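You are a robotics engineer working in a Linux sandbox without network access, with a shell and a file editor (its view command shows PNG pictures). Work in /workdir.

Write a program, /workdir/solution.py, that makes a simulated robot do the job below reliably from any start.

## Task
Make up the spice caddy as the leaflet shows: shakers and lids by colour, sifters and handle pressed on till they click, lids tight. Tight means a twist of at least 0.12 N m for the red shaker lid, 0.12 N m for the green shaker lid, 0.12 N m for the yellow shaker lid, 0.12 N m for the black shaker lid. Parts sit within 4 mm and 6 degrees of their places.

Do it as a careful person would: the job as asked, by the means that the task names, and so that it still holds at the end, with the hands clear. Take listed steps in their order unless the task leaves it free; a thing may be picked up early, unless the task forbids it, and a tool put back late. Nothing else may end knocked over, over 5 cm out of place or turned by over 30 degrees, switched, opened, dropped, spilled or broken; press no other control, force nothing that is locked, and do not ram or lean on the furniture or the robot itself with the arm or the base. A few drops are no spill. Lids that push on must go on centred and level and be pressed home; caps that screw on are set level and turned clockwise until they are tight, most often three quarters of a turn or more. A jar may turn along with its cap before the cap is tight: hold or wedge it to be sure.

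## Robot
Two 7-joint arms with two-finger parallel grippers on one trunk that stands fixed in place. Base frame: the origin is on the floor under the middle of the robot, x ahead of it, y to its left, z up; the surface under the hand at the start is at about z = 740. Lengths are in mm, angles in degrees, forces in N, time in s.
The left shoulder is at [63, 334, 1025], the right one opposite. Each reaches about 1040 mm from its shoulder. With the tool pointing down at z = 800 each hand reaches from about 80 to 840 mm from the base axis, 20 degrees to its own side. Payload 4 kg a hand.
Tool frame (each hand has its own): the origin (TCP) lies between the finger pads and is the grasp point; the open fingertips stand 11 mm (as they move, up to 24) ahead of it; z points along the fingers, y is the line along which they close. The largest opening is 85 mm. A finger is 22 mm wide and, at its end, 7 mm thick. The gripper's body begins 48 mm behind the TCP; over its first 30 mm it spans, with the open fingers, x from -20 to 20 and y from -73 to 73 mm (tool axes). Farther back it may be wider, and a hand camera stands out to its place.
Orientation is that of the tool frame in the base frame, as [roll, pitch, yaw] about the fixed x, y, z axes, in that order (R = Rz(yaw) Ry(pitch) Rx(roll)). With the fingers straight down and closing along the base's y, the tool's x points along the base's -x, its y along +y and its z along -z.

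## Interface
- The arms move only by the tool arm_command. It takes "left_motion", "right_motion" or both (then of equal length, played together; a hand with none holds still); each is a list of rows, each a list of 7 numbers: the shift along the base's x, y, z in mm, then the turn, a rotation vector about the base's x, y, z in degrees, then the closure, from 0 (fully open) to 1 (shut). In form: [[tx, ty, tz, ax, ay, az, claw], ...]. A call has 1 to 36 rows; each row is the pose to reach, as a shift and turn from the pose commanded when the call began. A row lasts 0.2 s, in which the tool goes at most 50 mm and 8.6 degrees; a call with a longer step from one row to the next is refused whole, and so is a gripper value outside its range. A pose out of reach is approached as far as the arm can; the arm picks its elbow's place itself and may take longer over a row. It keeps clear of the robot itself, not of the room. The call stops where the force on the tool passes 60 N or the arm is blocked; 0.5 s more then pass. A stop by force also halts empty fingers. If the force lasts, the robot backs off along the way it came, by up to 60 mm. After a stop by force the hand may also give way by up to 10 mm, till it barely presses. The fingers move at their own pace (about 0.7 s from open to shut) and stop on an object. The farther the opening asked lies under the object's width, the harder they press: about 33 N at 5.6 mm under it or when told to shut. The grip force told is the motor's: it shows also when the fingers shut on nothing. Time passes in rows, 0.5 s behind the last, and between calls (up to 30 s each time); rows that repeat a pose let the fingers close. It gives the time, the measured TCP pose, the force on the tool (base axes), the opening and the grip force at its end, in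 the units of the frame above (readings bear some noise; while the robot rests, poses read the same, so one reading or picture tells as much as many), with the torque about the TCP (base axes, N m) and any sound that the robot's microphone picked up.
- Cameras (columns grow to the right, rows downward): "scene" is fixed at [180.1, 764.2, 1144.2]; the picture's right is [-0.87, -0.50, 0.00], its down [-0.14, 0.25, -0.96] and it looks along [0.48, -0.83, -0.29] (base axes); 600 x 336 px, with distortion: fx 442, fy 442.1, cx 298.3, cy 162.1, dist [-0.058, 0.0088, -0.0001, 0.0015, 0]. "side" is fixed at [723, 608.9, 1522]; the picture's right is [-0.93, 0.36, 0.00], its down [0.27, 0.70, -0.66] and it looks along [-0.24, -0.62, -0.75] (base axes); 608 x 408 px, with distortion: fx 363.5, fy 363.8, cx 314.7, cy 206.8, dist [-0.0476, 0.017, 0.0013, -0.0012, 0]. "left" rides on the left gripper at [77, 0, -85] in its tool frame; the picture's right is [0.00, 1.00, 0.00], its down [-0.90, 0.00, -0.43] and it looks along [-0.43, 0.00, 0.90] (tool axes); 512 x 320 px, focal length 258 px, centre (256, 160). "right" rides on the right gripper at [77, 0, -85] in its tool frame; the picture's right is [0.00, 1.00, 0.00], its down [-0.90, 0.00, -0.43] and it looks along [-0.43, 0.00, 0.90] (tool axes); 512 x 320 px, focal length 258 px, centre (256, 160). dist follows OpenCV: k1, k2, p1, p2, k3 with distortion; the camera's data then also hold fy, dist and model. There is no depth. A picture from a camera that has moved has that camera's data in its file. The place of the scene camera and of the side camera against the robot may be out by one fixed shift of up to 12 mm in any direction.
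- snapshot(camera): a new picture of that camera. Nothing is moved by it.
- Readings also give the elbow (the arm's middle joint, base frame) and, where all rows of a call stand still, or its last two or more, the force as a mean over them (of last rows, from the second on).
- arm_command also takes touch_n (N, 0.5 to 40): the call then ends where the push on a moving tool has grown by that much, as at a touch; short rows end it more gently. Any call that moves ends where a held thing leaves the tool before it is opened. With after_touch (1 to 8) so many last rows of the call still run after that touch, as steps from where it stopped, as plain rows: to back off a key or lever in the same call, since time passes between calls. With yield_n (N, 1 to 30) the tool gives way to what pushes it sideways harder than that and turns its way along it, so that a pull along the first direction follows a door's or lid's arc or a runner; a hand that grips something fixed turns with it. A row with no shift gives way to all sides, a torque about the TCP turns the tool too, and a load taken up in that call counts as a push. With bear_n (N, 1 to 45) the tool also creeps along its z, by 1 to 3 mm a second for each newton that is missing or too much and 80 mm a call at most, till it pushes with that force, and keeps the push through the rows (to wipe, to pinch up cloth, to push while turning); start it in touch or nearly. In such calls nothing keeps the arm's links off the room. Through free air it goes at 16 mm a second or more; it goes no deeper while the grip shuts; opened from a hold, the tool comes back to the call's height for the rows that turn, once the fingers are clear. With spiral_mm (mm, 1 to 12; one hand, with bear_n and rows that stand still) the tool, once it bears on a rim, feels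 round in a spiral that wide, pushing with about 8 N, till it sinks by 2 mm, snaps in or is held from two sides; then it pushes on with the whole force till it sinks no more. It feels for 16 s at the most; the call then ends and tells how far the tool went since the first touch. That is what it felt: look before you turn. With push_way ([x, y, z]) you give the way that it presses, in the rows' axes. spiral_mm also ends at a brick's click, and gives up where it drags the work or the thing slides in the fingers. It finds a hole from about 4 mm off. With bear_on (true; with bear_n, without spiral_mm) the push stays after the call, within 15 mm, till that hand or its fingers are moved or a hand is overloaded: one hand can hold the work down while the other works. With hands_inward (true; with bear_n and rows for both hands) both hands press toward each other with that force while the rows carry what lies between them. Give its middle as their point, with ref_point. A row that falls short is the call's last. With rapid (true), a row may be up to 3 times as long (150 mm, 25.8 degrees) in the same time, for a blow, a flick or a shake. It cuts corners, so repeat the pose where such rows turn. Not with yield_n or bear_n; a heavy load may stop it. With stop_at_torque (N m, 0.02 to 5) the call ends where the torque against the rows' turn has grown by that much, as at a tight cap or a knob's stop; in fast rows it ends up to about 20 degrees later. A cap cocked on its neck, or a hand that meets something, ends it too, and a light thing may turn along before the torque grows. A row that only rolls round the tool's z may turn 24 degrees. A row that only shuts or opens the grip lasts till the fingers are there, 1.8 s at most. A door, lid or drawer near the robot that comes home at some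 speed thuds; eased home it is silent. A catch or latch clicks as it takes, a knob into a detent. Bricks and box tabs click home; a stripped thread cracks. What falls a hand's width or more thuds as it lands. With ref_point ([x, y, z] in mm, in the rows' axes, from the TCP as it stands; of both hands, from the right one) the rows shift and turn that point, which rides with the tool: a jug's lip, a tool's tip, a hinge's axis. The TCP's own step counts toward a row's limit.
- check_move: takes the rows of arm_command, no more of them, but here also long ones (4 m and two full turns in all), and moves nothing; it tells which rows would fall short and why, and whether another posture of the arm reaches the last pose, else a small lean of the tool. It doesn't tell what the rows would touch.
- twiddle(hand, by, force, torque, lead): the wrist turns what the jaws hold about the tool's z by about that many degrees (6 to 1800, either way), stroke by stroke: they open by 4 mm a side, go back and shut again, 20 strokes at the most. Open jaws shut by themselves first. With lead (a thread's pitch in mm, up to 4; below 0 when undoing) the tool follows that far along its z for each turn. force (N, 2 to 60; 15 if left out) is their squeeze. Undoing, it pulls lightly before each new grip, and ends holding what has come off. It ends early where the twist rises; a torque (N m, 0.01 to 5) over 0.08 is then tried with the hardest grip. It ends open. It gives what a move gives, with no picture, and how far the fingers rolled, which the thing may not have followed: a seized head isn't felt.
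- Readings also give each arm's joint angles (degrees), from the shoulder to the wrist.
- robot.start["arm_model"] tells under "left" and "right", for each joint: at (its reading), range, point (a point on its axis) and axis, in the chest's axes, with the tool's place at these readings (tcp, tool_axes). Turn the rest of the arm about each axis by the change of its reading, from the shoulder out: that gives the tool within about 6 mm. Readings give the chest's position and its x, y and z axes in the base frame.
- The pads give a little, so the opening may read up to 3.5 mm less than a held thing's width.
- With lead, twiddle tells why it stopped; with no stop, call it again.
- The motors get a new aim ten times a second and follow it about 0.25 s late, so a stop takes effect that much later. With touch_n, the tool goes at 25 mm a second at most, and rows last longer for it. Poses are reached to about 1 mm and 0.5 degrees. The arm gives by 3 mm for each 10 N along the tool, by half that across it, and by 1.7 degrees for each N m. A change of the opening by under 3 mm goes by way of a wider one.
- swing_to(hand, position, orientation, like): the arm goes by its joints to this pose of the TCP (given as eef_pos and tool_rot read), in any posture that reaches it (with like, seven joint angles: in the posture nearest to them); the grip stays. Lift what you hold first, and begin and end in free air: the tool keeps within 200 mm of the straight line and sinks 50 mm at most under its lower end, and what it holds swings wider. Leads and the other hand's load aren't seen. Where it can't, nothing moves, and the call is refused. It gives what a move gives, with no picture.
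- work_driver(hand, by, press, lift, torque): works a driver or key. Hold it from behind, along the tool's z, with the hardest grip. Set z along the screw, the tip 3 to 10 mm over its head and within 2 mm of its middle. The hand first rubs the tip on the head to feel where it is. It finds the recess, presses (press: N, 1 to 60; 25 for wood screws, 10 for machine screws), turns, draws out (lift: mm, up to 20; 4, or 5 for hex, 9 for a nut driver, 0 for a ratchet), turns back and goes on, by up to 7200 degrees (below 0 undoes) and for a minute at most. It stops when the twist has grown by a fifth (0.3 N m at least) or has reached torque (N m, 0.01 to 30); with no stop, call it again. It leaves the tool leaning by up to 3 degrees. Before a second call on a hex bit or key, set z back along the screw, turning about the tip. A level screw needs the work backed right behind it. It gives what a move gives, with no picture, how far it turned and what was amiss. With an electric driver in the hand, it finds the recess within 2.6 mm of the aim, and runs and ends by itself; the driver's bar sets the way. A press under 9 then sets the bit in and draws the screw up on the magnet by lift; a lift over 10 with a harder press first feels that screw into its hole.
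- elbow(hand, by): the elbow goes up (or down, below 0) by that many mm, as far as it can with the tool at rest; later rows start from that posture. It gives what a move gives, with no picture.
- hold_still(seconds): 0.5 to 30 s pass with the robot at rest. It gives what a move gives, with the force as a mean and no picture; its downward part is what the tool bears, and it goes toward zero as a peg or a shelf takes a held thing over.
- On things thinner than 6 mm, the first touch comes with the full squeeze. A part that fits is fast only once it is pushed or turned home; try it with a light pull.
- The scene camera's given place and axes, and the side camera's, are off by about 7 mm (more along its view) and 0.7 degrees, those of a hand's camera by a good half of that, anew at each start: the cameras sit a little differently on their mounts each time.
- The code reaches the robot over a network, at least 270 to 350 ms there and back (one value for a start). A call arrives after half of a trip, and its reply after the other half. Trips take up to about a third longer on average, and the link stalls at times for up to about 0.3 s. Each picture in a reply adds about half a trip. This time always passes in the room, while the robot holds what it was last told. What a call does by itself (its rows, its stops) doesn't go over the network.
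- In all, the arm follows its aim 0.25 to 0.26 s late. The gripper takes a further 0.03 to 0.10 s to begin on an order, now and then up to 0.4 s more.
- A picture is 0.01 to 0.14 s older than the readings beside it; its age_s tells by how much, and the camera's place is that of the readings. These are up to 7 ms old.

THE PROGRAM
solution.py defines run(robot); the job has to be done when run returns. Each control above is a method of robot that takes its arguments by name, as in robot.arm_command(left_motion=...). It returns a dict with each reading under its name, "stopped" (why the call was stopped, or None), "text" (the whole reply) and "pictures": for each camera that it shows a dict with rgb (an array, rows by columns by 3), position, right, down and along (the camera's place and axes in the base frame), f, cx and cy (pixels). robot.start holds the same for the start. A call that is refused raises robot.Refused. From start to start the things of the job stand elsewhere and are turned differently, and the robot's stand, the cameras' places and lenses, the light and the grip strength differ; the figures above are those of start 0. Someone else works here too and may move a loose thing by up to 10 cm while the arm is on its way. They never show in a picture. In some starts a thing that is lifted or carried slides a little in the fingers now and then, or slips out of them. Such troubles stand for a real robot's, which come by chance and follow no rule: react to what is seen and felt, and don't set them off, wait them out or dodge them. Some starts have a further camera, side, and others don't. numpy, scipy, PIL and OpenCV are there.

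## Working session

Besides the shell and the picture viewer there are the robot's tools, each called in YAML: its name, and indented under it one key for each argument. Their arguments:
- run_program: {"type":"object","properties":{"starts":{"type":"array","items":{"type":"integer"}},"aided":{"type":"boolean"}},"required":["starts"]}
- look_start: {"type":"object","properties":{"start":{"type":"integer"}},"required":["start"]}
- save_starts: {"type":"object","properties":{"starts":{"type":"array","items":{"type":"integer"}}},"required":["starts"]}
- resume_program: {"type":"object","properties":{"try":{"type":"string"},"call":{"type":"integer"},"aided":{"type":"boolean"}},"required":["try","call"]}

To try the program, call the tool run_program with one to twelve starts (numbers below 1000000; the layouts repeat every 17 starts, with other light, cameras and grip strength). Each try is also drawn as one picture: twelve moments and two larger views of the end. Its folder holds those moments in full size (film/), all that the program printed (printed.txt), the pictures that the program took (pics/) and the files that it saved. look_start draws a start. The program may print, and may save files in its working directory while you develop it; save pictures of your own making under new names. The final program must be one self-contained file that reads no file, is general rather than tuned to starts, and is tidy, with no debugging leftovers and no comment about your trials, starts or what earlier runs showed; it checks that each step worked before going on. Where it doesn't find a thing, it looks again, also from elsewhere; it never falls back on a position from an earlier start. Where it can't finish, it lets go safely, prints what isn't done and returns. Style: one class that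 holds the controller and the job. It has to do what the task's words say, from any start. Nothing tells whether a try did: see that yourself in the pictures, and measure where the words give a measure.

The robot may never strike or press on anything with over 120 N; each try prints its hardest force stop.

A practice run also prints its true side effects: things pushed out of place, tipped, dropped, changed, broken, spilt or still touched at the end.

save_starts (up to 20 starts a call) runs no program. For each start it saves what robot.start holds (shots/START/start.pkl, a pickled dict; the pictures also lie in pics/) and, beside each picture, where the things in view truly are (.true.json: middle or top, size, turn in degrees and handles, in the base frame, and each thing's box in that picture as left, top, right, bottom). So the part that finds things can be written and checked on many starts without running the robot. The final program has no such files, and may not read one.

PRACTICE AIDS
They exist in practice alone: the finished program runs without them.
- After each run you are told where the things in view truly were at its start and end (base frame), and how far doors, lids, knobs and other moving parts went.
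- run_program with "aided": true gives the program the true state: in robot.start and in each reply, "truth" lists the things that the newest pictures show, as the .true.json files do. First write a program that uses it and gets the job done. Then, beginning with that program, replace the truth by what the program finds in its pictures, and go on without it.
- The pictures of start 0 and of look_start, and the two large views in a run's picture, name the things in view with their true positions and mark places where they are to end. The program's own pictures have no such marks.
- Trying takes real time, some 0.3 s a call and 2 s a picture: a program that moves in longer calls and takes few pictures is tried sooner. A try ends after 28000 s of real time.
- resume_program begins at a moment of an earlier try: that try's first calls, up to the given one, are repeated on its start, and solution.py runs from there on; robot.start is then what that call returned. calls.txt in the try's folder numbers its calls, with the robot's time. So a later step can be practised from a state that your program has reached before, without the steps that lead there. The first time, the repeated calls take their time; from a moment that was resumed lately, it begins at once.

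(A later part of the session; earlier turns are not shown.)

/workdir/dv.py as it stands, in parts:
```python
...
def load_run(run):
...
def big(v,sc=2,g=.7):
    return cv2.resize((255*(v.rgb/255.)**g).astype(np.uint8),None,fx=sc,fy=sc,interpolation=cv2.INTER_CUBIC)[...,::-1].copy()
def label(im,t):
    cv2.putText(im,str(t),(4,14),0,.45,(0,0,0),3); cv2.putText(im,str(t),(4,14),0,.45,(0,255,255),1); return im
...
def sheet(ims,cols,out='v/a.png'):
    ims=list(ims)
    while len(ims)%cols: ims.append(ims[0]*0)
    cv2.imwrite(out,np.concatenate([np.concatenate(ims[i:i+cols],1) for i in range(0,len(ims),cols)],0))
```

```bash
cd /workdir && sed -n 360,701p src/e_job.py
```

```text
                if abs(self.width() - girth(item)) < 3.5:
                    self.replace(item, None)
                    self.note_held(seen)
                    axis = unit(self.held.rot[:, 2] * (1, 0, 1))
                    foot = middle(self.held) * (1, 0, 1) - axis * HEIGHT[item.kind] / 2
                    self.held = moved(seen, foot, np.c_[np.cross(Y, axis), Y, axis])
                    return
                self.grip(plan.opening)
        self.rise(start[0][2] + 10 - self.aim[0][2])

    def release(self, rise=50.0):
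        """Opens the fingers and draws them up; returns the thing as it was left."""
        item = self.carried()
        self.grip(self.width() + 11)
        self.held = None
        self.rise(rise, pace=12)
        return item

    def holding_pose(self, foot, yaw, tilt=0):
        """The tool's pose, at about this yaw, that puts the held thing's foot there, tilted so far from upright."""
        axis = down(yaw) @ self.held.rot[:, 2]
        rot = spin(unit(swing(axis, UP)) * (angle(axis, UP) - tilt)) @ down(yaw)
        if self.held.kind == "shaker" and not tilt:
            rot = spin(UP * -wrap(heading(rot @ self.held.rot[:, 0]) - yaw, 90)) @ rot
        return foot - rot @ self.held.pos, rot

    def resting_pose(self, place, yaw):
        """The tool's pose that rests the held thing on the table, as near to upright as it can; and that thing."""
        _, rot = self.holding_pose(place, yaw, resting_tilt(self.slant()))
        item = moved(self.held, rot @ self.held.pos, rot @ self.held.rot)
        pos = place - [*middle(item)[:2], hull(item)[:, 2].min()]
        return pos, rot, moved(item, item.pos + pos, item.rot)

    def resting_place(self):
        """A roomy place on the table, and a yaw, at which the held thing can be set down and taken anew."""
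        places = lattice(np.arange(380, 700, 40), SIDE[self.hand] * np.arange(-80, 520, 40), [TABLE])
        room = np.minimum(gaps(places + UP * 6, self.things()), -on_plan(self.depth, places))
        worths = np.minimum(room, 60 + HEIGHT[self.held.kind] / 2) / 4 - np.linalg.norm(places - self.aim[0], axis=1) / 60
        best = Record(worth=-np.inf)
        for worth, place in sorted(zip(worths, places), key=lambda pair: -pair[0])[:12]:
            for yaw in range(0, 360, 30):
                pos, rot, item = self.resting_pose(place, yaw)
                if self.floor(place) == TABLE and all(self.can_take(self.hand, pos + UP * z, rot, 700) for z in (0, 100)):
                    ease = worth - strain(self.hand, pos, rot) - np.linalg.norm(rotvec(rot @ self.aim[1].T)) / 60
                    ease += 2 * min(self.room(pos + self.body(0) @ rot.T), 10) + self.plan_grasp(item, [self.hand]).worth
                    if ease > best.worth:
                        best = Record(place=place, yaw=yaw, worth=ease)
        if best.worth == -np.inf:
            raise RuntimeError(f"there is no room to set the {self.held.kind} down")
        return best.place, best.yaw

    def land(self):
        """Lowers the held thing till it rests on something, lets go of it and returns it."""
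        (pos, rot), item = self.aim, self.carried()
        pos = pos - UP * (hull(item)[:, 2].min() - self.floor(middle(item)))
        if not self.move(pos + UP * 5, rot, pace=3, touch=3):
            self.move(pos - UP * 10, rot, pace=1, touch=3)
        return self.replace(None, self.grounded(self.release()))

    def set_down(self):
        """Rests the held thing on free table and returns it."""
        place, yaw = self.resting_place()
        pos, rot, _ = self.resting_pose(place, yaw)
        self.travel(pos + UP * (SLIDE + 12), rot)
        self.check_held()
        pos, rot, _ = self.resting_pose(place, yaw)
        self.move(pos + UP * (SLIDE + 8), rot)
        return self.land()

    def hand_over(self):
        """Holds a handle that was taken lying upright, for the other hand to take it by the knob."""
        giver, taker = sorted(SIDE, key=lambda hand: hand != self.hand)
        ahead = unit((HANDOVER[giver] - SHOULDER[giver]) * (1, 1, 0))
        self.travel(SHOULDER[giver] + ahead * 450 + UP * 25, down(heading(-ahead)))
        try:
            self.swing_to(HANDOVER[giver], np.c_[UP, np.cross(ahead, UP), ahead], REACHING_AHEAD)
            self.check_held()
        except (RuntimeError, self.robot.Refused):
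            self.swing_home()
            raise
        given, item = self.held, self.replace(None, self.carried())
        self.switch(taker)
        try:
            item = self.approach(item, self.plan_grasp(item, [taker]))
            if self.held is None:
                raise RuntimeError("the other hand does not get hold of the handle")
            taken, given = self.held, None
            self.switch(giver)
            self.grip(50)
            self.switch(taker, taken)
            self.move(self.aim[0] + ahead * 40, self.aim[1], pace=10)
        finally:
            self.replace(item, None)
            self.move(np.array([520.0, 370 * SIDE[taker], self.aim[0][2]]), self.aim[1])
            taken = self.held
            self.switch(giver, given)
            self.swing_home()
            if given is None:
                self.switch(taker, taken)

    def fetch(self, kind, colour=None):
        """Brings a thing into a hand, fit to be put in; one that sits at a slant is set down and taken anew."""
        known = [item for item in self.loose if (item.kind, item.colour) == (kind, colour)]
        item = max(known or [self.find_again(kind, colour)], key=lambda item: self.plan_grasp(item).worth)
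        for _ in range(5):
            self.grasp(item)
            self.rise(28, pace=8)
            self.check_held()
            if kind == "handle" and angle(self.held.rot[:, 2], X) < 25:
                self.hand_over()
            if self.slant() < (5 if kind == "sifter" else 11):
                return
            item = self.set_down()
        raise RuntimeError(f"the {kind} does not come upright")

    def empty_hand(self):
        """After a setback: sets down what the hand still holds, or notes where it fell."""
        if self.held is not None and self.width() > 8:
            try:
                self.set_down()
            except RuntimeError:
                if self.held is None or self.width() < 8:
                    raise
                self.land()
        elif self.held is not None:
            fallen, self.held = self.carried(), None
            self.find_again(fallen.kind, fallen.colour, fallen)
        elif self.opening == 0:
            self.grip(self.width() + 14)

    # ------------------------------------------------------------ the steps

    def bring_caddy_near(self):
        """Slides the empty caddy, held by the wall between two pockets, to where both hands reach all of it."""
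        self.use("left" if self.caddy.pos[1] > 40 else "right")
        self.track_caddy(self.look_from(self.caddy.pos, 130, [90]))
        route = self.caddy_route()
        if route is None:
            return
        grasps = [(placed(self.caddy, spin(UP * wall) @ X * 46 + UP * 40),
                   down(heading(self.caddy.rot[:, 0]) + wall + flip, lean), abs(lean))
                  for wall in range(0, 360, 90) for flip in (0, 180) for lean in (0, -10, 10, -20, 20)]
        grasps = [(pos, rot, lean + pos[0] / 10 + strain(self.hand, pos, rot)) for pos, rot, lean in grasps
                  if all(reachable(self.hand, pos + shift + UP * z, rot) for shift in (0, *route) for z in (0, 50))]
        if not grasps:
            raise RuntimeError("the caddy is out of reach")
        pos, rot, _ = min(grasps, key=lambda grasp: grasp[2])
        self.travel(pos + UP * 45, rot, opening=66)
        before = self.caddy
        self.track_caddy([self.look()])
        if np.linalg.norm(self.caddy.pos - before.pos) > 4:
            raise RuntimeError("the caddy has moved")
        self.lower(pos, rot, pace=3)
        self.grip(0)
        if abs(self.width() - 44) > 4:
            raise RuntimeError("the fingers missed the caddy's wall")
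        for shift in route:
            self.move(pos + shift, rot, pace=12)
        self.caddy = moved(self.caddy, self.caddy.pos + route[-1], self.caddy.rot)
        self.grip(66)
        self.rise(50)
        self.track_caddy(self.look_from(self.caddy.pos, 130, [90]))

    def caddy_route(self):
        """Two shifts that lead the caddy past everything to a roomy place near the robot; None if it may stay."""
        taken = np.any([footprint(item, 0) for item in self.trays + self.loose], 0)
        free = np.minimum(ndimage.distance_transform_edt(~taken) * CELL, -self.depth)
        rim = rectangle(CADDY_HALF, CADDY_HALF, 0, 19, share=19 / 18)[0] @ self.caddy.rot.T

        def room(shifts):
            return on_plan(free, self.caddy.pos + shifts[..., None, :] + rim).min(-1)

        shifts = lattice(np.arange(-330, 101, 10), np.arange(-200, 201, 10), [0])
        goals = self.caddy.pos + shifts
        stretch = np.max([np.hypot(*(goals - shoulder)[:, :2].T) for shoulder in SHOULDER.values()], 0)
        worth = (np.minimum(room(shifts), 45) - np.maximum(stretch - 590, 0) - 0.3 * np.maximum(450 - goals[:, 0], 0)
                 - 0.03 * np.linalg.norm(shifts, axis=1) - 5 * shifts.any(1))
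        needed = min(room(np.zeros(3)) - 2, 8)
        along = np.linspace(0, 1, 30)[:, None, None]
        for shift in shifts[np.argsort(-worth)]:
            if not shift.any():
                return None
            corners = np.r_[[shift / 2], lattice(np.linspace(shift[0], 0, 6), np.arange(-60, 61, 10), [0])]
            least = np.minimum(room(along * corners), room(corners + along * (shift - corners))).min(0)
            if least.max() > needed:
                return [corners[np.minimum(least, 25).argmax()], shift]
        return None

    def bring_over(self, kind, colour):
        """Carries the held part over its seat, lines it up by sight, and returns the tool's pose for the seat."""
        def aim(yaw):
            return self.holding_pose(seat.pos, heading(seat.rot[:, 0]) + yaw)

        def worth(yaw):
            pos, rot = aim(yaw)
            inward = unit(self.caddy.pos - pos)[:2] @ rot[:2, 0]
            room = self.room(pos + hand_points(self.width() + 10) @ rot.T + UP * free / 2)
            out_of_reach = not reachable(self.hand, pos + hover, rot, 722)
            return min(room, 6) + 3 * inward - strain(self.hand, pos, rot) - 100 * out_of_reach

        free = FITS[kind][0]
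        hover, seat = UP * (free + SLIDE + 5), self.seat(kind, colour)
        for _ in range(4):
            yaw = max(range(0, 360, 90 if kind == "shaker" else 15), key=worth)
            pos, rot = aim(yaw)
            self.travel(pos + hover, rot)
            view = self.check_held()
            self.track_caddy([view])
            seat = self.seat(kind, colour)
            if np.linalg.norm((aim(yaw)[0] - self.aim[0])[:2]) < 8:
                if kind == "lid":
                    seat.pos += self.play(masked([view], [self.carried()]), colour)
                pos, rot = aim(yaw)
                self.lower(pos + UP * free, rot, pace=3)
                return pos, rot
        raise RuntimeError("the caddy does not keep still")

    def play(self, views, colour):
        """How far a shaker stands off the middle of its pocket, as its sifter shows."""
        seat = self.seat("sifter", colour)
        found = fit(views, seat, (1, 1, 0.1, 0, 0, 0), 4.0)
        return (found.pos - seat.pos) * (1, 1, 0) * (found.support > 0.3)

    def push(self, pos, rot, force):
        """Goes down toward a pose, and past it, till the tool bears with so much force."""
        self.move(pos - UP * (3 + force / 3), rot, pace=1, touch=force)

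    def insert(self, kind, colour):
        """Puts the held part in, feeling round for the way where it catches; returns the tool's pose for the seat."""
        def entered():
            return self.clicked or self.carried().pos[2] < TABLE + SEAT[kind] + home

        free, home, force = FITS[kind]
        self.clicked = False
        for _ in range(TRIES):
            pos, rot = self.bring_over(kind, colour)
            for feeling in (False, False, True, True):
                if feeling:
                    self.command([self.aim] * 2, bear_n=force, spiral_mm=3, push_way=[0, 0, -1])
                else:
                    self.push(pos, rot, force)
                if not entered():
                    self.check_held()
                if entered():
                    return pos, rot
            self.rise(pos[2] + free + 8 - self.aim[0][2], pace=6)
        raise RuntimeError(f"the {kind} does not go in")

    def press_home(self, kind, colour):
        """Lets go of a part that has gone in; if it has not clicked, presses on its top with the fingertips."""
        seat = self.seat(kind, colour)
        pos = placed(seat, UP * (HEIGHT[kind] + tip_lead(0)))
        self.release(rise=60)
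        if not self.clicked:
            self.travel(pos + UP * 15, down(heading(self.aim[1][:, 1]) - 90), opening=4)
            self.push(pos - UP * 10, self.aim[1], 28)
            self.rise(40, pace=8)
        if not self.clicked:
            self.replace(None, moved(seat, seat.pos + UP * 2, seat.rot))
            raise RuntimeError(f"the {kind} does not click")
        self.fitted.append((kind, colour))

    def fit_shaker(self, colour):
        self.fetch("shaker", colour)
        self.insert("shaker", colour)
        self.release(rise=60)
        self.fitted.append(("shaker", colour))

    def fit_sifter(self, colour):
        self.fetch("sifter")
        self.insert("sifter", colour)
        self.press_home("sifter", colour)

    def fit_lid(self, colour):
        self.fetch("lid", colour)
        self.insert("lid", colour)
        self.tighten(colour)

    def twiddle(self, turn, **options):
        """Turns the lid between the fingers, following its thread; returns the robot's report."""
        self.state = self.robot.twiddle(hand=self.hand, by=turn, force=20, lead=3 if turn > 0 else -3, **options)
        self.aim, self.opening = self.pose(), self.width()
        return self.state

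    def tighten(self, colour):
        """Takes the lid, which rests on its neck, anew along the shaker's axis and screws it tight."""
        seat = self.seat("lid", colour)
        self.grip(58)
        self.held = None
        self.move(seat.pos + UP * 31, down(heading(self.aim[1][:, 1]) - 90))
        report = self.twiddle(720, torque=0.2)
        tight = "rose to the torque" in report["text"] and abs(report["fingers rolled"]) > 180
        if not tight:
            self.twiddle(-abs(report["fingers rolled"]) - 60)
            self.grip(58)
        self.rise(55)
        if not tight:
            self.replace(None, moved(seat, seat.pos + UP * 4, seat.rot))
            raise RuntimeError("the lid does not come tight")
        self.fitted.append(("lid", colour))

    def fit_handle(self):
        self.fetch("handle")
        pos, rot = self.insert("handle", None)
        if not self.clicked:
            self.push(pos, rot, 20)
        self.press_home("handle", None)

    def inspect(self):
        """Looks at the finished caddy from two sides; the sifters are hidden under the lids."""
        views = self.look_from(self.caddy.pos, 170, (50, 140))
        self.track_caddy(views)
        for seat in self.parts():
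            if seat.kind in ("lid", "handle"):
                found = settle(views, seat, 3.0, rise=3.0)
                if found.support < 0.3 or np.linalg.norm(found.pos - seat.pos) > 5:
                    print(f"not seen in its place: the {seat.colour or 'wooden'} {seat.kind}")

    def attempt(self, step, *arguments):
        """Runs a step, again after a setback; returns whether it worked."""
        for _ in range(TRIES):
            try:
                self.empty_hand()
                step(*arguments)
                return True
            except (RuntimeError, self.robot.Refused) as setback:
                print(f"{step.__name__} {' '.join(arguments)}: {setback}")
        return False

    def run(self):
        steps = [(self.unfold,), (self.survey,), (self.bring_caddy_near,)]
        steps += [(step, colour) for step in (self.fit_shaker, self.fit_sifter, self.fit_lid) for colour in POCKETS]
        steps += [(self.fit_handle,), (self.inspect,)]
        while steps and self.attempt(*steps[0]):
            steps.pop(0)
        self.attempt(self.park)
        for step, *arguments in steps:
            print("not done:", step.__name__, *arguments)


def run(robot):
    CaddyMaker(robot).run()
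```

```bash
cd /workdir && cat st.sh lg.sh rp.py dv.py; cat runs/012_start78/printed.txt | head -40; sh st.sh 012_start78 9 80 220; sh st.sh 012_start78 10 60 220
```

```text
# st.sh run step [maxlines] [width]: log of one step
awk -v s=$2 '/-- step/{on=($5==s)} on' runs/$1/log.txt | sed -e 's/, /,/g' -e "s/{'touch_n': \([0-9.]*\)}/tn\1/" -e 's/stopped in row \([0-9]*\) ([a-z ]*): the force on the tool changed.*/TOUCH\1/' -e 's/stopped in row \([0-9]*\) ([a-z ]*): the held thing left.*/LEFT\1/' -e 's/arm_c //' -e 's/^ *[0-9]* //' -e 's/\.0\([],]\)/\1/g' -e 's/-0\([],]\)/0\1/g' | cut -c1-${4:-160} | head -${3:-60}
# lg.sh run from to  (call numbers)
awk -v a=$2 -v b=$3 '$2>=a && $2<=b' runs/$1/log.txt | sed -e 's/, /,/g' -e "s/{'touch_n': \([0-9.]*\)}/tn\1/" -e 's/stopped in row \([0-9]*\) ([a-z ]*): the force on the tool changed.*/TOUCH\1/' -e 's/stopped in row \([0-9]*\) ([a-z ]*): the held thing left.*/LEFT\1/' -e 's/arm_c //' -e 's/^  //' -e 's/\.0\([],]\)/\1/g' -e 's/-0\([],]\)/0\1/g' | cut -c1-${4:-150}
import pickle,sys,numpy as np
R=pickle.load(open(f'runs/{sys.argv[1]}/replies.pkl','rb'))
for n in map(int,sys.argv[2:]):
    name,k,o=R[n-1]; h=k.get('hand') or ('left' if 'left_motion' in k else 'right'); other='left' if h=='right' else 'right'
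    rows=k.get(h+'_motion'); print(n,name,{a:b for a,b in k.items() if 'motion' not in a},rows and (len(rows),np.round(rows[-1],1).tolist()))
    print('  ',' | '.join(l for l in o['text'].split('\n') if not l.startswith((other,'chest',h+'_joint',h+'_elbow')))[:900])
import pickle, glob, sys, re, ast
for f in ('a_head','b_geo','c_vis','d_arm','e_job'): exec(open(f'/workdir/src/{f}.py').read())
COL=dict(paprika='red',oregano='green',garlic='yellow',pepper='black')
def euler(r): return Rotation.from_euler('xyz',r,degrees=True).as_matrix()
def load_run(run):
    R=pickle.load(open(f'runs/{run}/replies.pkl','rb')); log=open(f'runs/{run}/log.txt').read()
    m=ast.literal_eval(re.search(r'mounts (.*)',log).group(1)); mount=dict(zip(SIDE,map(np.array,m)))
    V={}; st=None
    for i,(name,k,o) in enumerate(R):
        if isinstance(o,str): continue
        if name!='snapshot': st=o; continue
        h=k['camera']
        if h not in SIDE: continue
        v=make_view(o['pictures'][h],np.array(st[h+'_eef_pos']),euler(st[h+'_tool_rot']),st[h+'_grip_width'],mount[h]); v.rgb=o['pictures'][h]['rgb']; v.n=i+1; v.hand=h; v.width=st[h+'_grip_width']; v.truth=o.get('truth'); V[i+1]=v
    for h in SIDE:
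        t=table_tone([v for v in V.values() if v.hand==h][:4])
        for v in V.values():
            if v.hand==h: v.tones-=t
    return V,R
def big(v,sc=2,g=.7):
    return cv2.resize((255*(v.rgb/255.)**g).astype(np.uint8),None,fx=sc,fy=sc,interpolation=cv2.INTER_CUBIC)[...,::-1].copy()
def label(im,t):
    cv2.putText(im,str(t),(4,14),0,.45,(0,0,0),3); cv2.putText(im,str(t),(4,14),0,.45,(0,255,255),1); return im
def draw(v,item,sc=3,half=70,dots=True):
    P,_=outline(item,(v.pos-item.pos)@item.rot); uv=project(v,placed(item,P)); c=(uv.max(0)+uv.min(0))/2
    im=cv2.getRectSubPix(v.rgb,(2*half+1,)*2,tuple(map(float,c))); im=cv2.resize((255*(im/255.)**.7).astype(np.uint8),None,fx=sc,fy=sc,interpolation=cv2.INTER_CUBIC)[...,::-1].copy()
    if dots:
        for q in uv: cv2.circle(im,tuple(((q-c+half+.5)*sc-.5).round().astype(int).tolist()),1,(255,255,0),-1)
    return im
def sheet(ims,cols,out='v/a.png'):
    ims=list(ims)
    while len(ims)%cols: ims.append(ims[0]*0)
    cv2.imwrite(out,np.concatenate([np.concatenate(ims[i:i+cols],1) for i in range(0,len(ims),cols)],0))
fit_sifter yellow: the sifter is no longer in the hand
fit_sifter yellow: the loose sifter is not to be seen
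fit_sifter black: the loose sifter is not to be seen
fit_sifter black: the loose sifter is not to be seen
fit_sifter black: the loose sifter is not to be seen
not done: fit_sifter black
not done: fit_lid red
not done: fit_lid green
not done: fit_lid yellow
not done: fit_lid black
not done: fit_handle
not done: inspect
fitted 7 t 709.0 calls 301 real 958
185 -- step 9 fit_sifter yellow after call 184
185 == fit_sifter yellow
186 r [555.2,-112.4,903.8] [180,0,90] F [0,0,0] w 51.3 
187 r [555,-113.7,815.6] [180,0,90] F [0,0,1] w 51.3 
188 r [555.4,-112.3,790.1] [180,0,90] F [0,1,0] w 51.3 tn6
189 settle sifter None [554.8,-111.4,744] z[0,0,1] y-0.0 s0.88 r0.79 ERR[-0.2,0.6,0.5] tilt 0/0 d [-0.2,1.2,0] -0.0
190 r [554.5,-111.7,789.8] [180,0,0] F [0,0,0] w 51.3 
191 r [555.1,-111.6,779.9] [180,0,0] F [0,0,-1] w 56.2 
192 r [554.8,-111.8,768.7] [180,0,0] F [0,0,0] w 56.2 tn4
193 settle sifter None [554.7,-111.8,744.1] z[0,0,1] y-0.0 s0.84 r0.79 ERR[-0.3,0.2,0.6] tilt 0/0 d [-0.1,-0.4,0.1] -0.0
194 r [555.2,-111.1,769.1] [180,0,0] F [0,0,0] w 40.3 
194 plan sifter [554.8,-111.4,768.9] yaw -180 lean 0 open 56.0 room 6.0 worth 12.0 True
195 r [555.6,-111.1,796.4] [180,0,0] F [0,-1,-2] w 40.3 
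196 in_hand sifter None [555.4,-111.9,771.4] z[-0.002,0,1] y179.8 s0.68 r0.64 ERR[0.4,1.1,-0.1] tilt 0/1 tool [-0.3,0.8,25] d [0.3,0.8,0] [0,0,0]
197 r [555.3,-111.8,889.7] [180,0,0] F [0,1,0] w 0.0 
198 r [496.6,1.1,890.4] [-180,0,105] F [0,1,0] w 0.0 
198 !! the sifter is no longer in the hand
198 == find_again sifter
199 r [496.8,0.7,950.8] [-180,0,105] F [0,-1,0] w 0.0 
200 r [497.3,1.6,950] [180,0,110] F [0,0,1] w 85.2 
202 r [497.5,0.5,949.9] [-180,0,50] F [0,0,0] w 85.2 
204 r [497.8,0,980.1] [-180,0,50] F [0,-1,0] w 85.2 
205 r [599.6,-39.8,979.8] [-180,0,90] F [1,0,0] w 85.2 
207 r [599.1,-189.4,981.3] [180,0,90] F [0,-1,-1] w 85.2 
209 r [598.6,-340.6,979.9] [180,0,90] F [-1,0,1] w 85.2 
211 r [599.8,-350.2,980] [180,22,90] F [0,1,1] w 85.2 
213 r [400.1,-340.5,979.6] [180,0,90] F [0,1,0] w 85.2 
214 l [600.5,39.4,978.9] [180,0,-90] F [0,0,0] w 85.1 
216 l [601.1,199.7,981.3] [-180,0,-90] F [0,0,0] w 85.1 
218 l [599.3,360,981] [180,0,-90] F [0,0,0] w 85.1 
220 l [600.2,500.7,979.9] [-180,0,-90] F [0,0,0] w 85.1 
221 !! the loose sifter is not to be seen
221 == fit_sifter yellow
222 l [399.9,480,979.7] [-180,0,-90] F [0,0,0] w 85.1 
223 r [570.9,-303.9,979.4] [180,0,-30] F [1,0,0] w 56.0 
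224 r [570.1,-304.5,814.5] [-180,0,-30] F [0,0,1] w 56.0 
225 r [571.4,-304,789.8] [-180,0,-30] F [0,0,0] w 56.0 tn6
226 settle sifter None [573.7,-296.6,744] z[0,0,1] y-0.0 s0.37 r0.16 ERR[3.7,-1.6,0.5] tilt 0/0 d [3.2,7.4,0] -0.0
226 == find_again sifter
227 r [570.7,-302.9,950.5] [-180,0,-30] F [0,0,0] w 56.0 
228 r [570.4,-303.9,950.2] [-180,0,110] F [-1,0,0] w 85.3 
230 r [570.6,-304.1,950.3] [-180,0,50] F [0,0,1] w 85.3 
231 refound sifter None [569.6,-294.8,744] z[0,0,1] y-0.0 s0.87 r0.86 ERR[-0.4,0.2,0.5] tilt 0/0
232 r [569.8,-295.6,950.7] [-180,0,60] F [0,0,0] w 51.4 
233 r [568.6,-295.8,814.8] [-180,0,60] F [0,-1,-1] w 51.4 
234 r [570.4,-294.6,790] [-180,0,60] F [0,0,0] w 51.4 tn6
235 settle sifter None [569.8,-294.5,744.1] z[0,0,1] y-0.0 s0.90 r0.79 ERR[-0.2,0.5,0.6] tilt 0/0 d [0.1,0.3,0.1] -0.0
236 r [569.9,-293.7,780.4] [-180,0,60] F [0,0,0] w 51.4 
237 r [569.7,-294.5,768.8] [-180,0,60] F [0,0,1] w 51.4 tn4
238 settle sifter None [569.5,-294.5,744.1] z[0,0,1] y-0.0 s0.87 r0.70 ERR[-0.5,0.5,0.6] tilt 0/0 d [-0.3,0,0] 0.0
239 r [569.8,-294.5,769] [-180,0,60] F [-1,0,0] w 37.8 
239 plan sifter [569.8,-294.5,769] yaw -120 lean 0 open 51.0 room 6.8 worth 13.5 True
240 r [569.5,-295.2,796.6] [-180,0,60] F [0,0,0] w 37.8 
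241 in_hand sifter None [569.1,-295.2,771.7] z[0.003,-0.002,1] y-120.2 s0.78 r0.65 ERR[0.1,-0.2,0.2] tilt 0/0 tool [-0.2,-0.2,24.9] d [0,-0.2,0] [0,0,0]
242 r [570.6,-294,890.5] [-180,0,60] F [1,0,1] w 37.8 
243 r [498.5,1.3,889.2] [180,0,105] F [-1,0,-1] w 37.8 
244 in_hand sifter None [498.5,0.1,863.3] z[-0.013,0.042,0.999] y-75.0 s0.97 r0.86 ERR[-0.6,-0.7,-1.2] tilt 2/0 tool [-1.3,-0.4,25.9] d [-1.1,-0.2,0.9] [0,-2.8,0]
244 settle caddy None [465,56.7,740] z[0,0,1] y-104.8 s0.91 r0.33 ERR[-1,-0.3,0] tilt 0/0 d [-0.8,-1.1,0] 0.3
245 r [498.8,1.3,865.6] [180,-3,105] F [0,0,0] w 37.8 tn6
246 r [498.4,0.8,852.8] [180,-3,106] F [-2,-3,12] w 37.8 tn20 heard: snap
246 push -1.6
247 r [498.4,0.9,852.9] [180,-3,105] F [0,0,0] w 48.9 
248 r [497.9,0.5,904.6] [180,-3,106] F [0,0,-1] w 48.9 
248 -- step 10 fit_sifter black after call 247
248 == fit_sifter black
248 == find_again sifter
249 r [497.2,0.5,979.1] [180,-3,106] F [0,1,0] w 48.9 
250 r [600.7,-40.5,979.2] [-180,0,90] F [0,0,0] w 85.2 
252 r [600.4,-189.6,979.4] [-180,0,90] F [0,0,0] w 85.2 
254 r [598.7,-340.1,978.6] [-180,0,90] F [0,0,0] w 85.2 
256 r [599.9,-349.7,980.4] [180,22,90] F [-1,0,1] w 85.2 
258 r [400.6,-341,980.5] [180,0,90] F [1,0,0] w 85.2 
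259 l [601.6,39.3,980.9] [180,0,-90] F [1,0,-1] w 85.1 
261 l [600.5,199.5,980.9] [180,0,-90] F [0,1,0] w 85.1 
263 l [600.9,360.8,980.9] [180,0,-90] F [0,0,0] w 85.1 
265 l [600.9,499.7,979.9] [-180,0,-90] F [1,0,0] w 85.1 
266 !! the loose sifter is not to be seen
266 == fit_sifter black
266 == find_again sifter
267 l [600.7,39.8,979.6] [-180,0,-90] F [-1,0,-1] w 85.1 
269 l [600.5,201.1,980.7] [-180,0,-90] F [0,0,0] w 85.1 
271 l [600.9,359.7,980.2] [-180,0,-90] F [0,0,0] w 85.1 
273 l [599.9,500.6,979.9] [180,0,-90] F [0,0,1] w 85.1 
275 l [399,479.9,979.6] [180,0,-90] F [0,0,0] w 85.1 
276 r [597.7,-39.7,981.9] [-180,0,90] F [0,0,0] w 85.2 
278 r [599.9,-187.3,979.9] [-180,0,90] F [0,0,0] w 85.2 
280 r [600.1,-339.4,980.5] [-180,0,90] F [0,-1,1] w 85.2 
282 r [600.5,-349,981.2] [-180,22,90] F [0,-1,0] w 85.2 
283 !! the loose sifter is not to be seen
283 == fit_sifter black
283 == find_again sifter
284 r [600,-38.1,980.5] [-180,0,90] F [-1,-1,0] w 85.2 
286 r [600.7,-189.8,982.2] [-180,0,90] F [0,-1,-1] w 85.2 
288 r [600,-338.8,980.2] [-180,0,90] F [0,0,0] w 85.2 
290 r [600,-349.6,980.6] [-180,22,90] F [-1,0,0] w 85.2 
292 r [400.3,-339.7,979.9] [180,0,90] F [0,-1,0] w 85.2 
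293 l [602.4,39.5,980.7] [180,0,-90] F [0,0,0] w 85.1 
295 l [600.5,200,981.1] [180,0,-90] F [0,0,0] w 85.1 
297 l [600.3,360.1,981] [180,0,-90] F [0,0,0] w 85.1 
299 l [599.3,498,979.2] [180,0,-90] F [0,0,0] w 85.1 
300 !! the loose sifter is not to be seen
```

```bash
cd /workdir && cat > x1.py <<'E'
from dv import *
V,R=load_run('012_start78')
ns=[189,193,196,201,203,206]
sheet([label(big(V[n],1.5),n) for n in ns],2)
for n in (189,193,196,201,206):
    print(n,[(u['name'],u['centre'],u.get('tilt'),u.get('turn')) for u in V[n].truth if 'centre' in u and ('sifter' in u['name'] or 'tray' in u['name'])])
E
python3 x1.py; grep found runs/012_start78/log.txt | cut -c1-150; python3 rp.py 012_start78 194 195 197
```

```text
189 [('white sifter', [555.0, -112.0, 749.0], 0, None), ('white sifter', [522.0, 90.0, 834.0], 0, None), ('white sifter', [433.0, 114.0, 834.0], 0, None), ('white sifter', [570.0, -304.0, 749.0], 0, None), ('lid tray', [595.0, -250.0, 754.0], 0, None)]
193 [('white sifter', [555.0, -112.0, 749.0], 0, None), ('white sifter', [522.0, 90.0, 834.0], 0, None), ('white sifter', [433.0, 114.0, 834.0], 0, None), ('white sifter', [570.0, -304.0, 749.0], 0, None), ('lid tray', [595.0, -250.0, 754.0], 0, None)]
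196 [('white sifter', [555.0, -113.0, 777.0], 1, None), ('white sifter', [522.0, 90.0, 834.0], 0, None), ('white sifter', [433.0, 114.0, 834.0], 0, None), ('white sifter', [570.0, -304.0, 758.0], 5, None), ('lid tray', [595.0, -251.0, 768.0], 5, None)]
201 [('white sifter', [557.0, -69.0, 754.0], 152, None), ('white sifter', [522.0, 90.0, 834.0], 0, None), ('white sifter', [433.0, 114.0, 834.0], 0, None), ('white sifter', [570.0, -295.0, 749.0], 0, None), ('lid tray', [595.0, -238.0, 754.0], 0, None), ('shaker tray', [604.0, 290.0, 746.0], 0, None)]
206 [('white sifter', [557.0, -69.0, 754.0], 152, None), ('white sifter', [522.0, 90.0, 834.0], 0, None), ('white sifter', [433.0, 114.0, 834.0], 0, None), ('white sifter', [570.0, -295.0, 749.0], 0, None), ('lid tray', [595.0, -238.0, 754.0], 0, None)]
167 60 found caddy None [614.5, 50.5, 740.0] z[0.0, -0.0, 1.0] y-104.7 s0.94 r0.48 ERR[-0.5, -0.5, -0.0] tilt 0/0
167 60 found tray long [596.9, -249.3, 740.0] z[-0.0, -0.0, 1.0] y0.2 s0.93 r0.72 
167 60 found tray square [604.7, 289.5, 740.0] z[-0.0, -0.0, 1.0] y3.5 s0.87 r0.66 
167 60 found shaker red [654.1, 245.5, 744.0] z[-0.0, -0.0, 1.0] y5.4 s0.84 r0.65 ERR[0.1, 0.5, 0.0] tilt 0/0
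167 60 found shaker green [460.6, 358.7, 740.0] z[0.0, -0.0, 1.0] y41.0 s0.85 r0.61 ERR[-0.4, -0.3, 0.0] tilt 0/0
167 60 found shaker yellow [577.7, 236.6, 744.0] z[0.0, -0.0, 1.0] y-10.1 s0.82 r0.74 ERR[-0.3, -0.4, 0.0] tilt 0/0
167 60 found shaker black [632.2, 329.7, 744.0] z[0.0, -0.0, 1.0] y-38.5 s0.91 r0.74 ERR[0.2, 0.7, 0.0] tilt 0/0
167 60 found lid red [719.0, -279.6, 740.0] z[-0.0, 0.0, 1.0] y-0.0 s0.83 r0.75 ERR[-0.0, 0.4, 0.5] tilt 0/0
167 60 found lid green [635.4, -131.7, 744.0] z[-0.0, 0.0, 1.0] y-0.0 s0.82 r0.72 ERR[0.4, 0.3, 0.5] tilt 0/0
167 60 found lid yellow [635.5, -311.6, 744.0] z[-0.0, 0.0, 1.0] y-0.0 s0.93 r0.76 ERR[0.5, 0.4, 0.5] tilt 0/0
167 60 found lid black [635.5, -191.5, 744.0] z[-0.0, 0.0, 1.0] y0.0 s0.78 r0.64 ERR[0.5, 0.5, 0.5] tilt 0/0
167 60 found sifter None [570.5, -304.0, 744.0] z[0.0, 0.0, 1.0] y-0.0 s0.92 r0.90 ERR[0.5, 0.0, 0.5] tilt 0/0
167 60 found sifter None [550.4, -190.3, 744.0] z[-0.0, 0.0, 1.0] y-0.0 s0.86 r0.81 ERR[0.4, -0.3, 0.5] tilt 0/0
167 60 found sifter None [550.2, -250.3, 744.0] z[0.0, 0.0, 1.0] y-0.0 s0.82 r0.79 ERR[0.2, -0.3, 0.5] tilt 0/0
167 60 found sifter None [555.0, -112.6, 744.0] z[-0.0, 0.0, 1.0] y-0.0 s0.78 r0.74 ERR[-0.0, -0.6, 0.5] tilt 0/0
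167 60 found handle None [595.6, -364.0, 748.1] z[-0.004, -0.005, 1.0] y-0.0 s0.74 r0.54 ERR[0.3, 0.7, 1.6] tilt 0/0
578 231 refound sifter None [569.6, -294.8, 744.0] z[0.0, 0.0, 1.0] y-0.0 s0.87 r0.86 ERR[-0.4, 0.2, 0.5] tilt 0/0
194 arm_command {} (2, [0.0, 0.0, 0.0, 0.0, 0.0, 0.0, 1.0])
   t: 502.6 | right_eef_pos: [555.2, -111.1, 769.1] | right_tool_rot: [180.0, 0.0, -0.1] | right_contact_force: [0.1, -0.1, -0.2] | right_mean force: [0.16, 0.28, 0.11] | right_ft_torque: [0.05, 0.07, 0.05] | right_grip_width: 40.3 | right_grasp_force: 23.4 | right joints allow a turn about the tool's z of: [190.0, -240.0]
195 arm_command {} (8, [0.0, 0.0, 28.0, 0.0, 0.0, 0.0, 1.0])
   t: 505.0 | right_eef_pos: [555.6, -111.1, 796.4] | right_tool_rot: [180.0, -0.1, -0.2] | right_contact_force: [0.3, -0.8, -2.5] | right_mean force: [0.08, -0.8, -1.86] | right_ft_torque: [0.0, -0.06, 0.0] | right_grip_width: 40.3 | right_grasp_force: 23.9 | right joints allow a turn about the tool's z of: [190.0, -240.0]
197 arm_command {} (7, [0.0, 0.0, 92.7, 0.0, 0.0, 0.0, 1.0])
   t: 507.9 | right_eef_pos: [555.3, -111.8, 889.7] | right_tool_rot: [180.0, 0.0, -0.1] | right_contact_force: [0.3, 1.1, 0.3] | right_mean force: [-0.32, -0.08, 0.38] | right_ft_torque: [0.0, 0.04, -0.03] | right_grip_width: 0.0 | right_grasp_force: 18.6 | right joints allow a turn about the tool's z of: [190.0, -240.0]
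```

View /workdir/v/a.png

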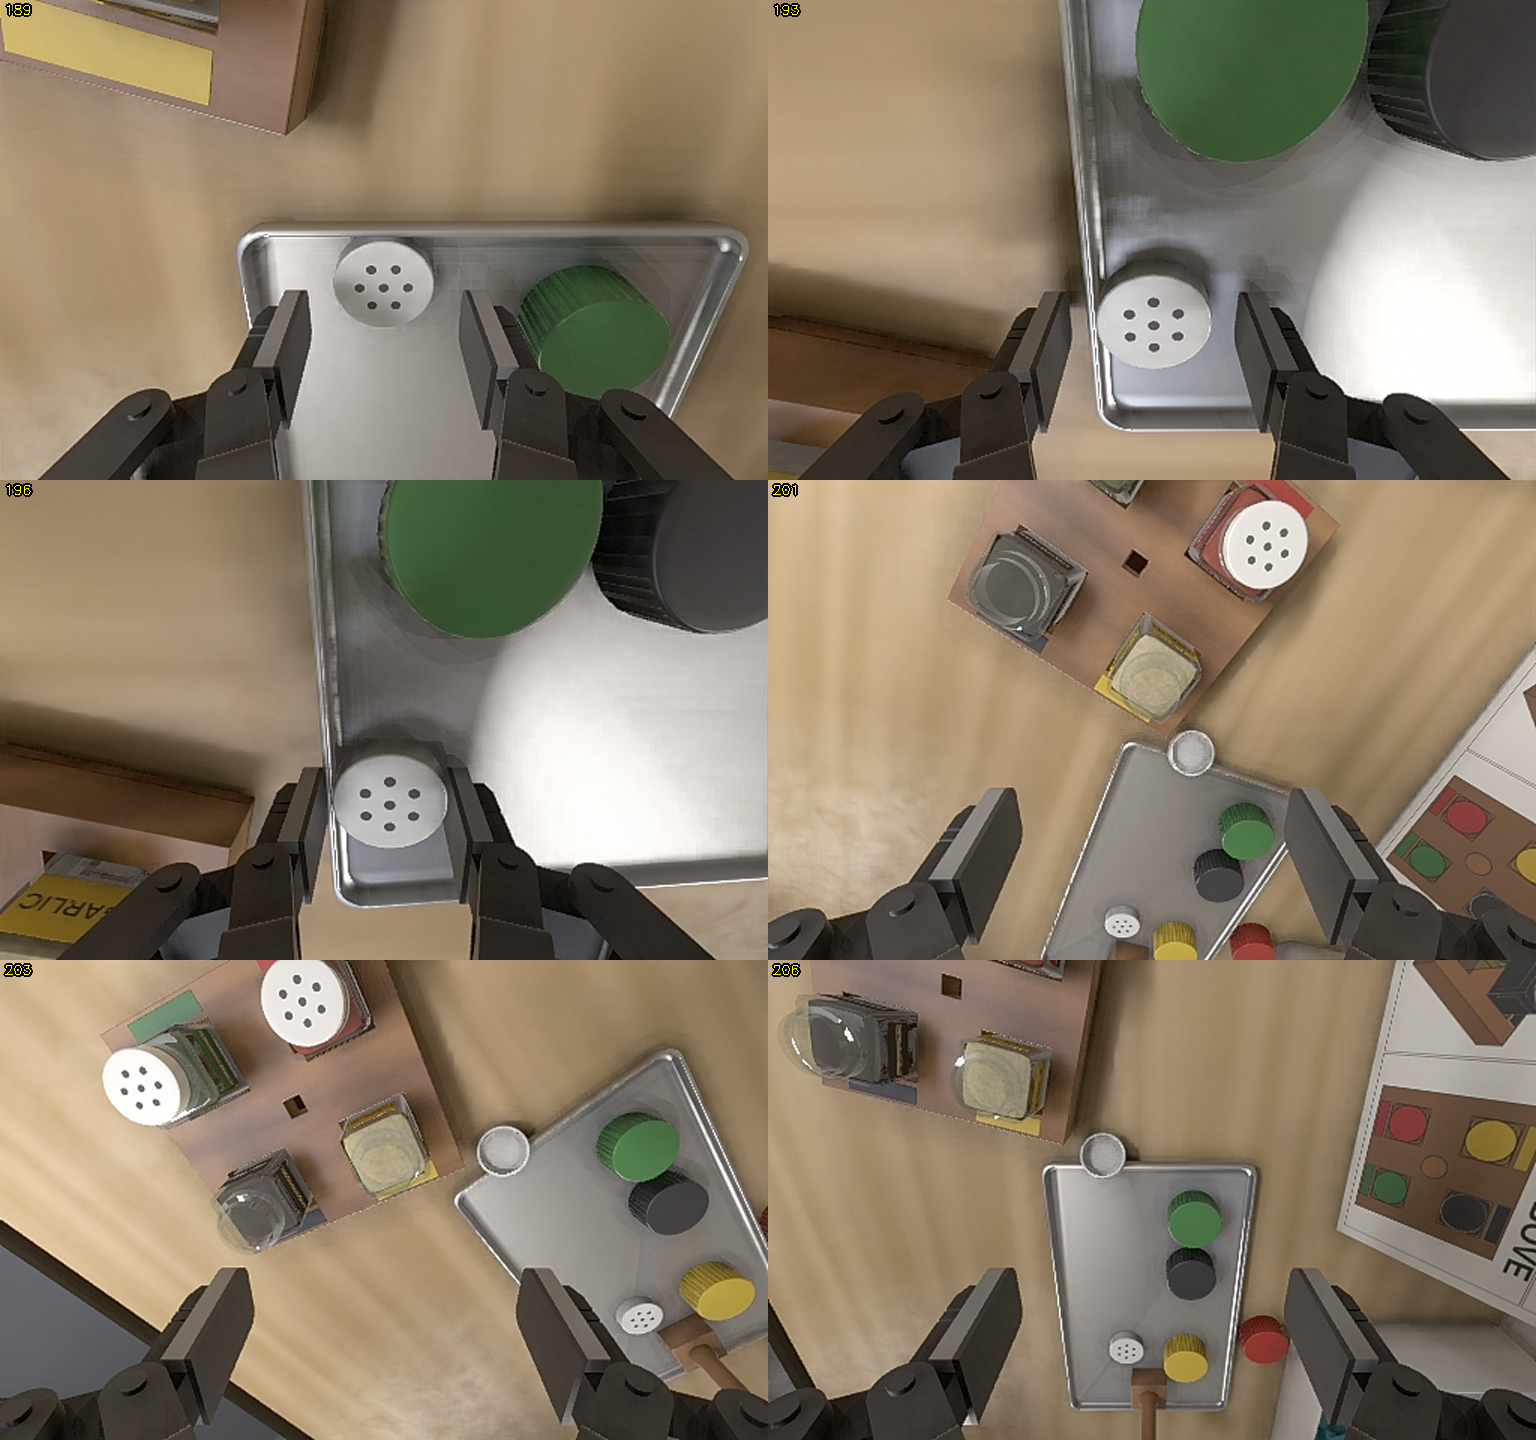

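```bash
cd /workdir && for r in runs/0{08,09,10,11,12}_*; do grep -n -B2 -E "!! .*(left the tool|no longer in)" $r/log.txt 2>/dev/null | grep -E "arm_c|!!" | sed -e "s|^|$(basename $r) |" -e 's/, /,/g' | cut -c1-190; done | head -70
```

```text
009_start50 154-  349 136 arm_c l [546.6,302.0,913.7] [-180.0,-0.0,1.0] F [-0.0,0.0,-1.0] w 0.0  stopped in row 7 (left hand): the held thing left the tool; the commanded pose is now the mea
009_start50 155:349 136 !! the left hand stopped in row 7 (left hand): the held thing left the tool; the commanded pose is now the measur
009_start50 418-  970 346 arm_c r [383.7,-250.3,806.2] [-180.0,-6.0,-60.0] F [0.0,1.0,0.0] w 0.0  stopped in row 10 (right hand): the held thing left the tool; the commanded pose is now the 
009_start50 419:970 346 !! the right hand stopped in row 10 (right hand): the held thing left the tool; the commanded pose is now the mea
012_start78 233-  508 197 arm_c r [555.3,-111.8,889.7] [180.0,0.0,-0.0] F [0.0,1.0,0.0] w 0.0 
012_start78 234-  512 198 arm_c r [496.6,1.1,890.4] [-180.0,-0.0,105.0] F [-0.0,1.0,-0.0] w 0.0 
012_start78 235:512 198 !! the sifter is no longer in the hand
```

```bash
cd /workdir && sh st.sh 012_start69 9 75 170
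```

```text
198 -- step 9 fit_sifter yellow after call 197
198 == fit_sifter yellow
199 r [569.3,-213.5,903.1] [180,0,90] F [0,1,0] w 51.3 
200 r [568.8,-214.8,815.8] [180,0,90] F [0,0,0] w 51.3 
201 r [569.4,-213.8,791.1] [180,0,90] F [0,0,0] w 51.3 tn6
202 settle sifter None [569.7,-213.1,744.1] z[0,0,1] y-0.0 s0.74 r0.64 ERR[-0.3,0.9,0.6] tilt 0/0 d [-0.2,0.6,0.1] -0.0
203 r [569.7,-212.9,790.3] [-180,0,-90] F [0,0,0] w 51.3 
204 r [569.5,-213.2,782] [-180,0,-90] F [-1,-1,-1] w 51.3 
205 r [569,-213.5,769] [-180,0,-90] F [0,-1,0] w 51.3 tn4
206 settle sifter None [570.3,-214.2,744.1] z[0,0,1] y-0.0 s0.75 r0.66 ERR[0.3,-0.2,0.6] tilt 0/0 d [0.5,-1.1,0] -0.0
207 r [569.2,-213.4,769.2] [-180,0,-90] F [1,0,-1] w 38.0 
207 plan sifter [569.7,-213.1,769] yaw 90 lean 0 open 51.0 room 6.8 worth 12.9 True
208 r [569.7,-213.2,797.1] [-180,0,-90] F [0,0,0] w 38.0 
209 in_hand sifter None [570.2,-213.6,772] z[-0.002,0,1] y90.0 s0.67 r0.57 ERR[0.2,0.4,0.5] tilt 0/0 tool [0.4,-0.5,25.1] d [-0.4,-0.5,0] [0,0,0]
210 r [568.6,-213.6,888.9] [-180,0,-90] F [0,0,0] w 37.6 
211 r [458.9,-89.4,889.7] [-180,0,40] F [-1,0,0] w 37.6 
212 in_hand sifter None [459.1,-88.9,873.5] z[-0.006,-0.005,1] y-140.0 s0.91 r0.83 ERR[0,0,1] tilt 0/0 tool [0.4,-0.2,16.2] d [0,0.2,-8.9] [0,0.6,0]
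212 settle caddy None [508.3,-45.8,740] z[0,0,1] y176.0 s0.88 r0.22 ERR[-0.7,1.2,0] tilt 0/0 d [-0.2,0.8,0] 0.9
213 r [459.1,-89.4,855.3] [-180,0,41] F [0,0,0] w 37.6 tn6
214 r [459.4,-88.6,850.7] [-180,0,41] F [0,0,3] w 37.6 tn20 TOUCH17
214 push 6.0
215 in_hand sifter None [459.5,-88.3,834.5] z[0.002,-0.001,1] y-139.0 s0.78 r0.71 ERR[-0.5,-0.3,1] tilt 0/1 tool [0.4,-0.2,16.2] d [0,0.1,0] [0,0,0]
216 r [459.4,-88.6,850.7] [-180,0,41] F [-1,-1,2] w 37.6 tn20 TOUCH13
216 push 6.0
217 in_hand sifter None [459.5,-88.2,834.5] z[0,-0.002,1] y-139.0 s0.78 r0.70 ERR[-0.5,-0.2,1] tilt 0/1 tool [0.5,-0.2,16.2] d [0,0,0] [0,0,0]
218 r [458.9,-88.1,850.7] [180,0,42] F [1,-1,9] w 37.6 {'bear_n': 20,'spiral_mm': 3,'push_way': [0,0,-1]} the right tool went since the first touch: [-0.4,0.4,0]
219 in_hand sifter None [459.2,-87.8,834.5] z[-0.008,0,1] y-137.6 s0.81 r0.74 ERR[0.2,0.2,1] tilt 0/0 tool [0.5,-0.1,16.2] d [0,0,0] [0,0,0]
220 r [457.3,-89,850.9] [180,0,42] F [3,0,7] w 37.6 {'bear_n': 20,'spiral_mm': 3,'push_way': [0,0,-1]} the right tool went since the first touch: [-1.6,-0.6,0.2]
221 in_hand sifter None [457.7,-88.7,834.7] z[-0.014,-0.001,1] y-138.0 s0.79 r0.71 ERR[-0.4,0.3,1.2] tilt 1/1 tool [0.5,-0.1,16.2] d [0,0,0] [0,0,0]
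222 r [453.9,-89.9,859.1] [180,0,42] F [0,0,0] w 37.6 
223 r [454.1,-89.6,880] [180,0,42] F [0,0,-1] w 37.6 
224 r [459.1,-88.9,880.9] [-180,0,41] F [-1,-1,-1] w 37.6 
225 in_hand sifter None [459.2,-88.5,864.7] z[0,-0.002,1] y-139.0 s0.90 r0.83 ERR[0.2,0.5,0.2] tilt 0/1 tool [0.4,-0.2,16.1] d [0,-0.1,0] [0,0,0]
225 settle caddy None [508.2,-46.7,740] z[0,0,1] y175.3 s0.75 r0.23 ERR[-0.8,0.3,0] tilt 0/0 d [-0.1,-0.9,0] -0.7
226 r [458.6,-89.3,855.1] [-180,0,40] F [-1,0,-1] w 37.6 tn6
227 r [459.2,-89.1,850.8] [180,0,40] F [-2,-1,2] w 37.6 tn20 TOUCH17
227 push 6.1
228 in_hand sifter None [459.7,-88.5,835] z[-0.008,-0.005,1] y-139.5 s0.91 r0.82 ERR[0.6,0.5,1.5] tilt 1/0 tool [0.8,-0.2,15.8] d [0.4,0,-0.3] [0,0.2,0]
229 r [459.7,-88.8,850.8] [-180,1,40] F [-2,0,2] w 37.6 tn20 TOUCH12
229 push 6.1
230 in_hand sifter None [460.1,-88.3,835] z[-0.001,0,1] y-139.5 s0.90 r0.82 ERR[0.1,0.7,1.5] tilt 0/1 tool [0.8,-0.2,15.8] d [0,0,0] [0,0,0]
231 r [459.3,-88.5,850.5] [180,0,41] F [1,-3,9] w 37.6 {'bear_n': 20,'spiral_mm': 3,'push_way': [0,0,-1]} the right tool went since the first touch: [0.1,0.4,0.1]
232 in_hand sifter None [459.7,-88,834.7] z[-0.004,0.001,1] y-138.8 s0.91 r0.83 ERR[-0.3,0.1,1.2] tilt 0/1 tool [0.8,-0.2,15.8] d [0,0,0] [0,0,0]
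233 r [458.2,-87.6,850.9] [180,0,42] F [0,-5,10] w 37.6 {'bear_n': 20,'spiral_mm': 3,'push_way': [0,0,-1]} the right tool went since the first touch: [-1.1,0.8,0.2]
234 in_hand sifter None [458.7,-87.1,835.1] z[-0.009,0.004,1] y-137.9 s0.90 r0.82 ERR[-0.4,0.9,1.6] tilt 1/1 tool [0.8,-0.2,15.8] d [0,0,0] [0,0,0]
235 r [456.6,-84.9,858.8] [-180,1,41] F [-1,-1,1] w 37.6 
236 r [456.5,-85,876.6] [-180,1,41] F [0,-1,0] w 37.6 
237 r [456.7,-87.4,876.4] [-180,1,40] F [0,0,0] w 37.6 
238 in_hand sifter None [457,-86.8,860.6] z[0,-0.002,1] y-140.2 s0.95 r0.87 ERR[0,0.2,1.1] tilt 0/1 tool [0.8,-0.2,15.8] d [0,0,0] [0,0,0]
238 settle caddy None [508.6,-47.2,740] z[0,0,1] y175.0 s0.81 r0.21 ERR[-0.4,-0.2,0] tilt 0/0 d [0.4,-0.5,0] -0.3
239 r [458.9,-89.3,855.9] [-180,1,40] F [0,-1,0] w 37.6 tn6
240 r [459.2,-89.5,850.6] [-180,1,40] F [0,-1,2] w 37.6 tn20 TOUCH18
240 push 6.3
241 in_hand sifter None [459.5,-88.9,834.8] z[0.001,-0.003,1] y-140.2 s0.88 r0.80 ERR[0.5,0.1,1.3] tilt 0/1 tool [0.8,-0.2,15.8] d [0,0,0] [0,0,0]
242 r [458.6,-89.3,850.7] [-180,1,40] F [1,0,2] w 37.6 tn20 TOUCH13
242 push 6.4
243 in_hand sifter None [458.9,-88.7,834.9] z[0,-0.002,1] y-140.2 s0.88 r0.80 ERR[-0.1,0.3,1.4] tilt 0/1 tool [0.8,-0.2,15.8] d [0,0,0] [0,0,0]
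244 r [459.6,-89.1,850.3] [-180,0,39] F [-1,2,7] w 37.6 {'bear_n': 20,'spiral_mm': 3,'push_way': [0,0,-1]} the right tool went since the first touch: [1,0.4,-0.1]
245 in_hand sifter None [459.9,-88.4,834.5] z[0,-0.009,1] y-140.7 s0.91 r0.83 ERR[-0.1,0.5,1] tilt 1/1 tool [0.8,-0.2,15.8] d [0,0,0] [0,0,0]
246 r [457.7,-90.3,850.7] [180,0,40] F [3,-2,9] w 37.6 {'bear_n': 20,'spiral_mm': 3,'push_way': [0,0,-1]} the right tool went since the first touch: [-2,-1.1,0.3]
247 in_hand sifter None [458.1,-89.8,834.9] z[-0.006,0,1] y-140.0 s0.88 r0.80 ERR[0.1,0.2,1.4] tilt 0/1 tool [0.8,-0.2,15.8] d [0,0,0] [0,0,0]
248 r [454.9,-89.1,858.6] [-180,1,40] F [0,-1,0] w 37.6 
248 !! the sifter does not go in
248 == set_down
249 r [454.7,-89.3,882.8] [-180,1,40] F [0,0,0] w 37.6 
250 r [419.5,-200.4,882.3] [-180,1,30] F [1,1,-1] w 37.6 
251 r [420.2,-201,813] [-180,1,30] F [1,0,0] w 37.6 
252 r [419.3,-200.9,788.5] [-180,1,30] F [1,0,-1] w 37.6 tn6
253 in_hand sifter None [419.7,-200.4,772.7] z[0.003,0,1] y-150.0 s0.80 r0.68 ERR[0.7,0.6,1.2] tilt 0/1 tool [0.8,-0.2,15.8] d [0,0,0] [0,0,0]
254 r [419.8,-200.6,783.7] [-180,1,30] F [-1,1,1] w 37.6 
255 r [418.7,-200.1,762.9] [-180,1,30] F [0,-1,1] w 37.6 tn3 TOUCH9
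256 r [418.8,-200.1,762.9] [-180,1,30] F [0,0,0] w 48.4 
257 r [419.4,-199.8,812.8] [-180,1,30] F [0,-1,-1] w 48.4 
257 == fit_sifter yellow
258 r [418.8,-198.8,812.9] [-180,0,15] F [0,0,0] w 56.2 
```

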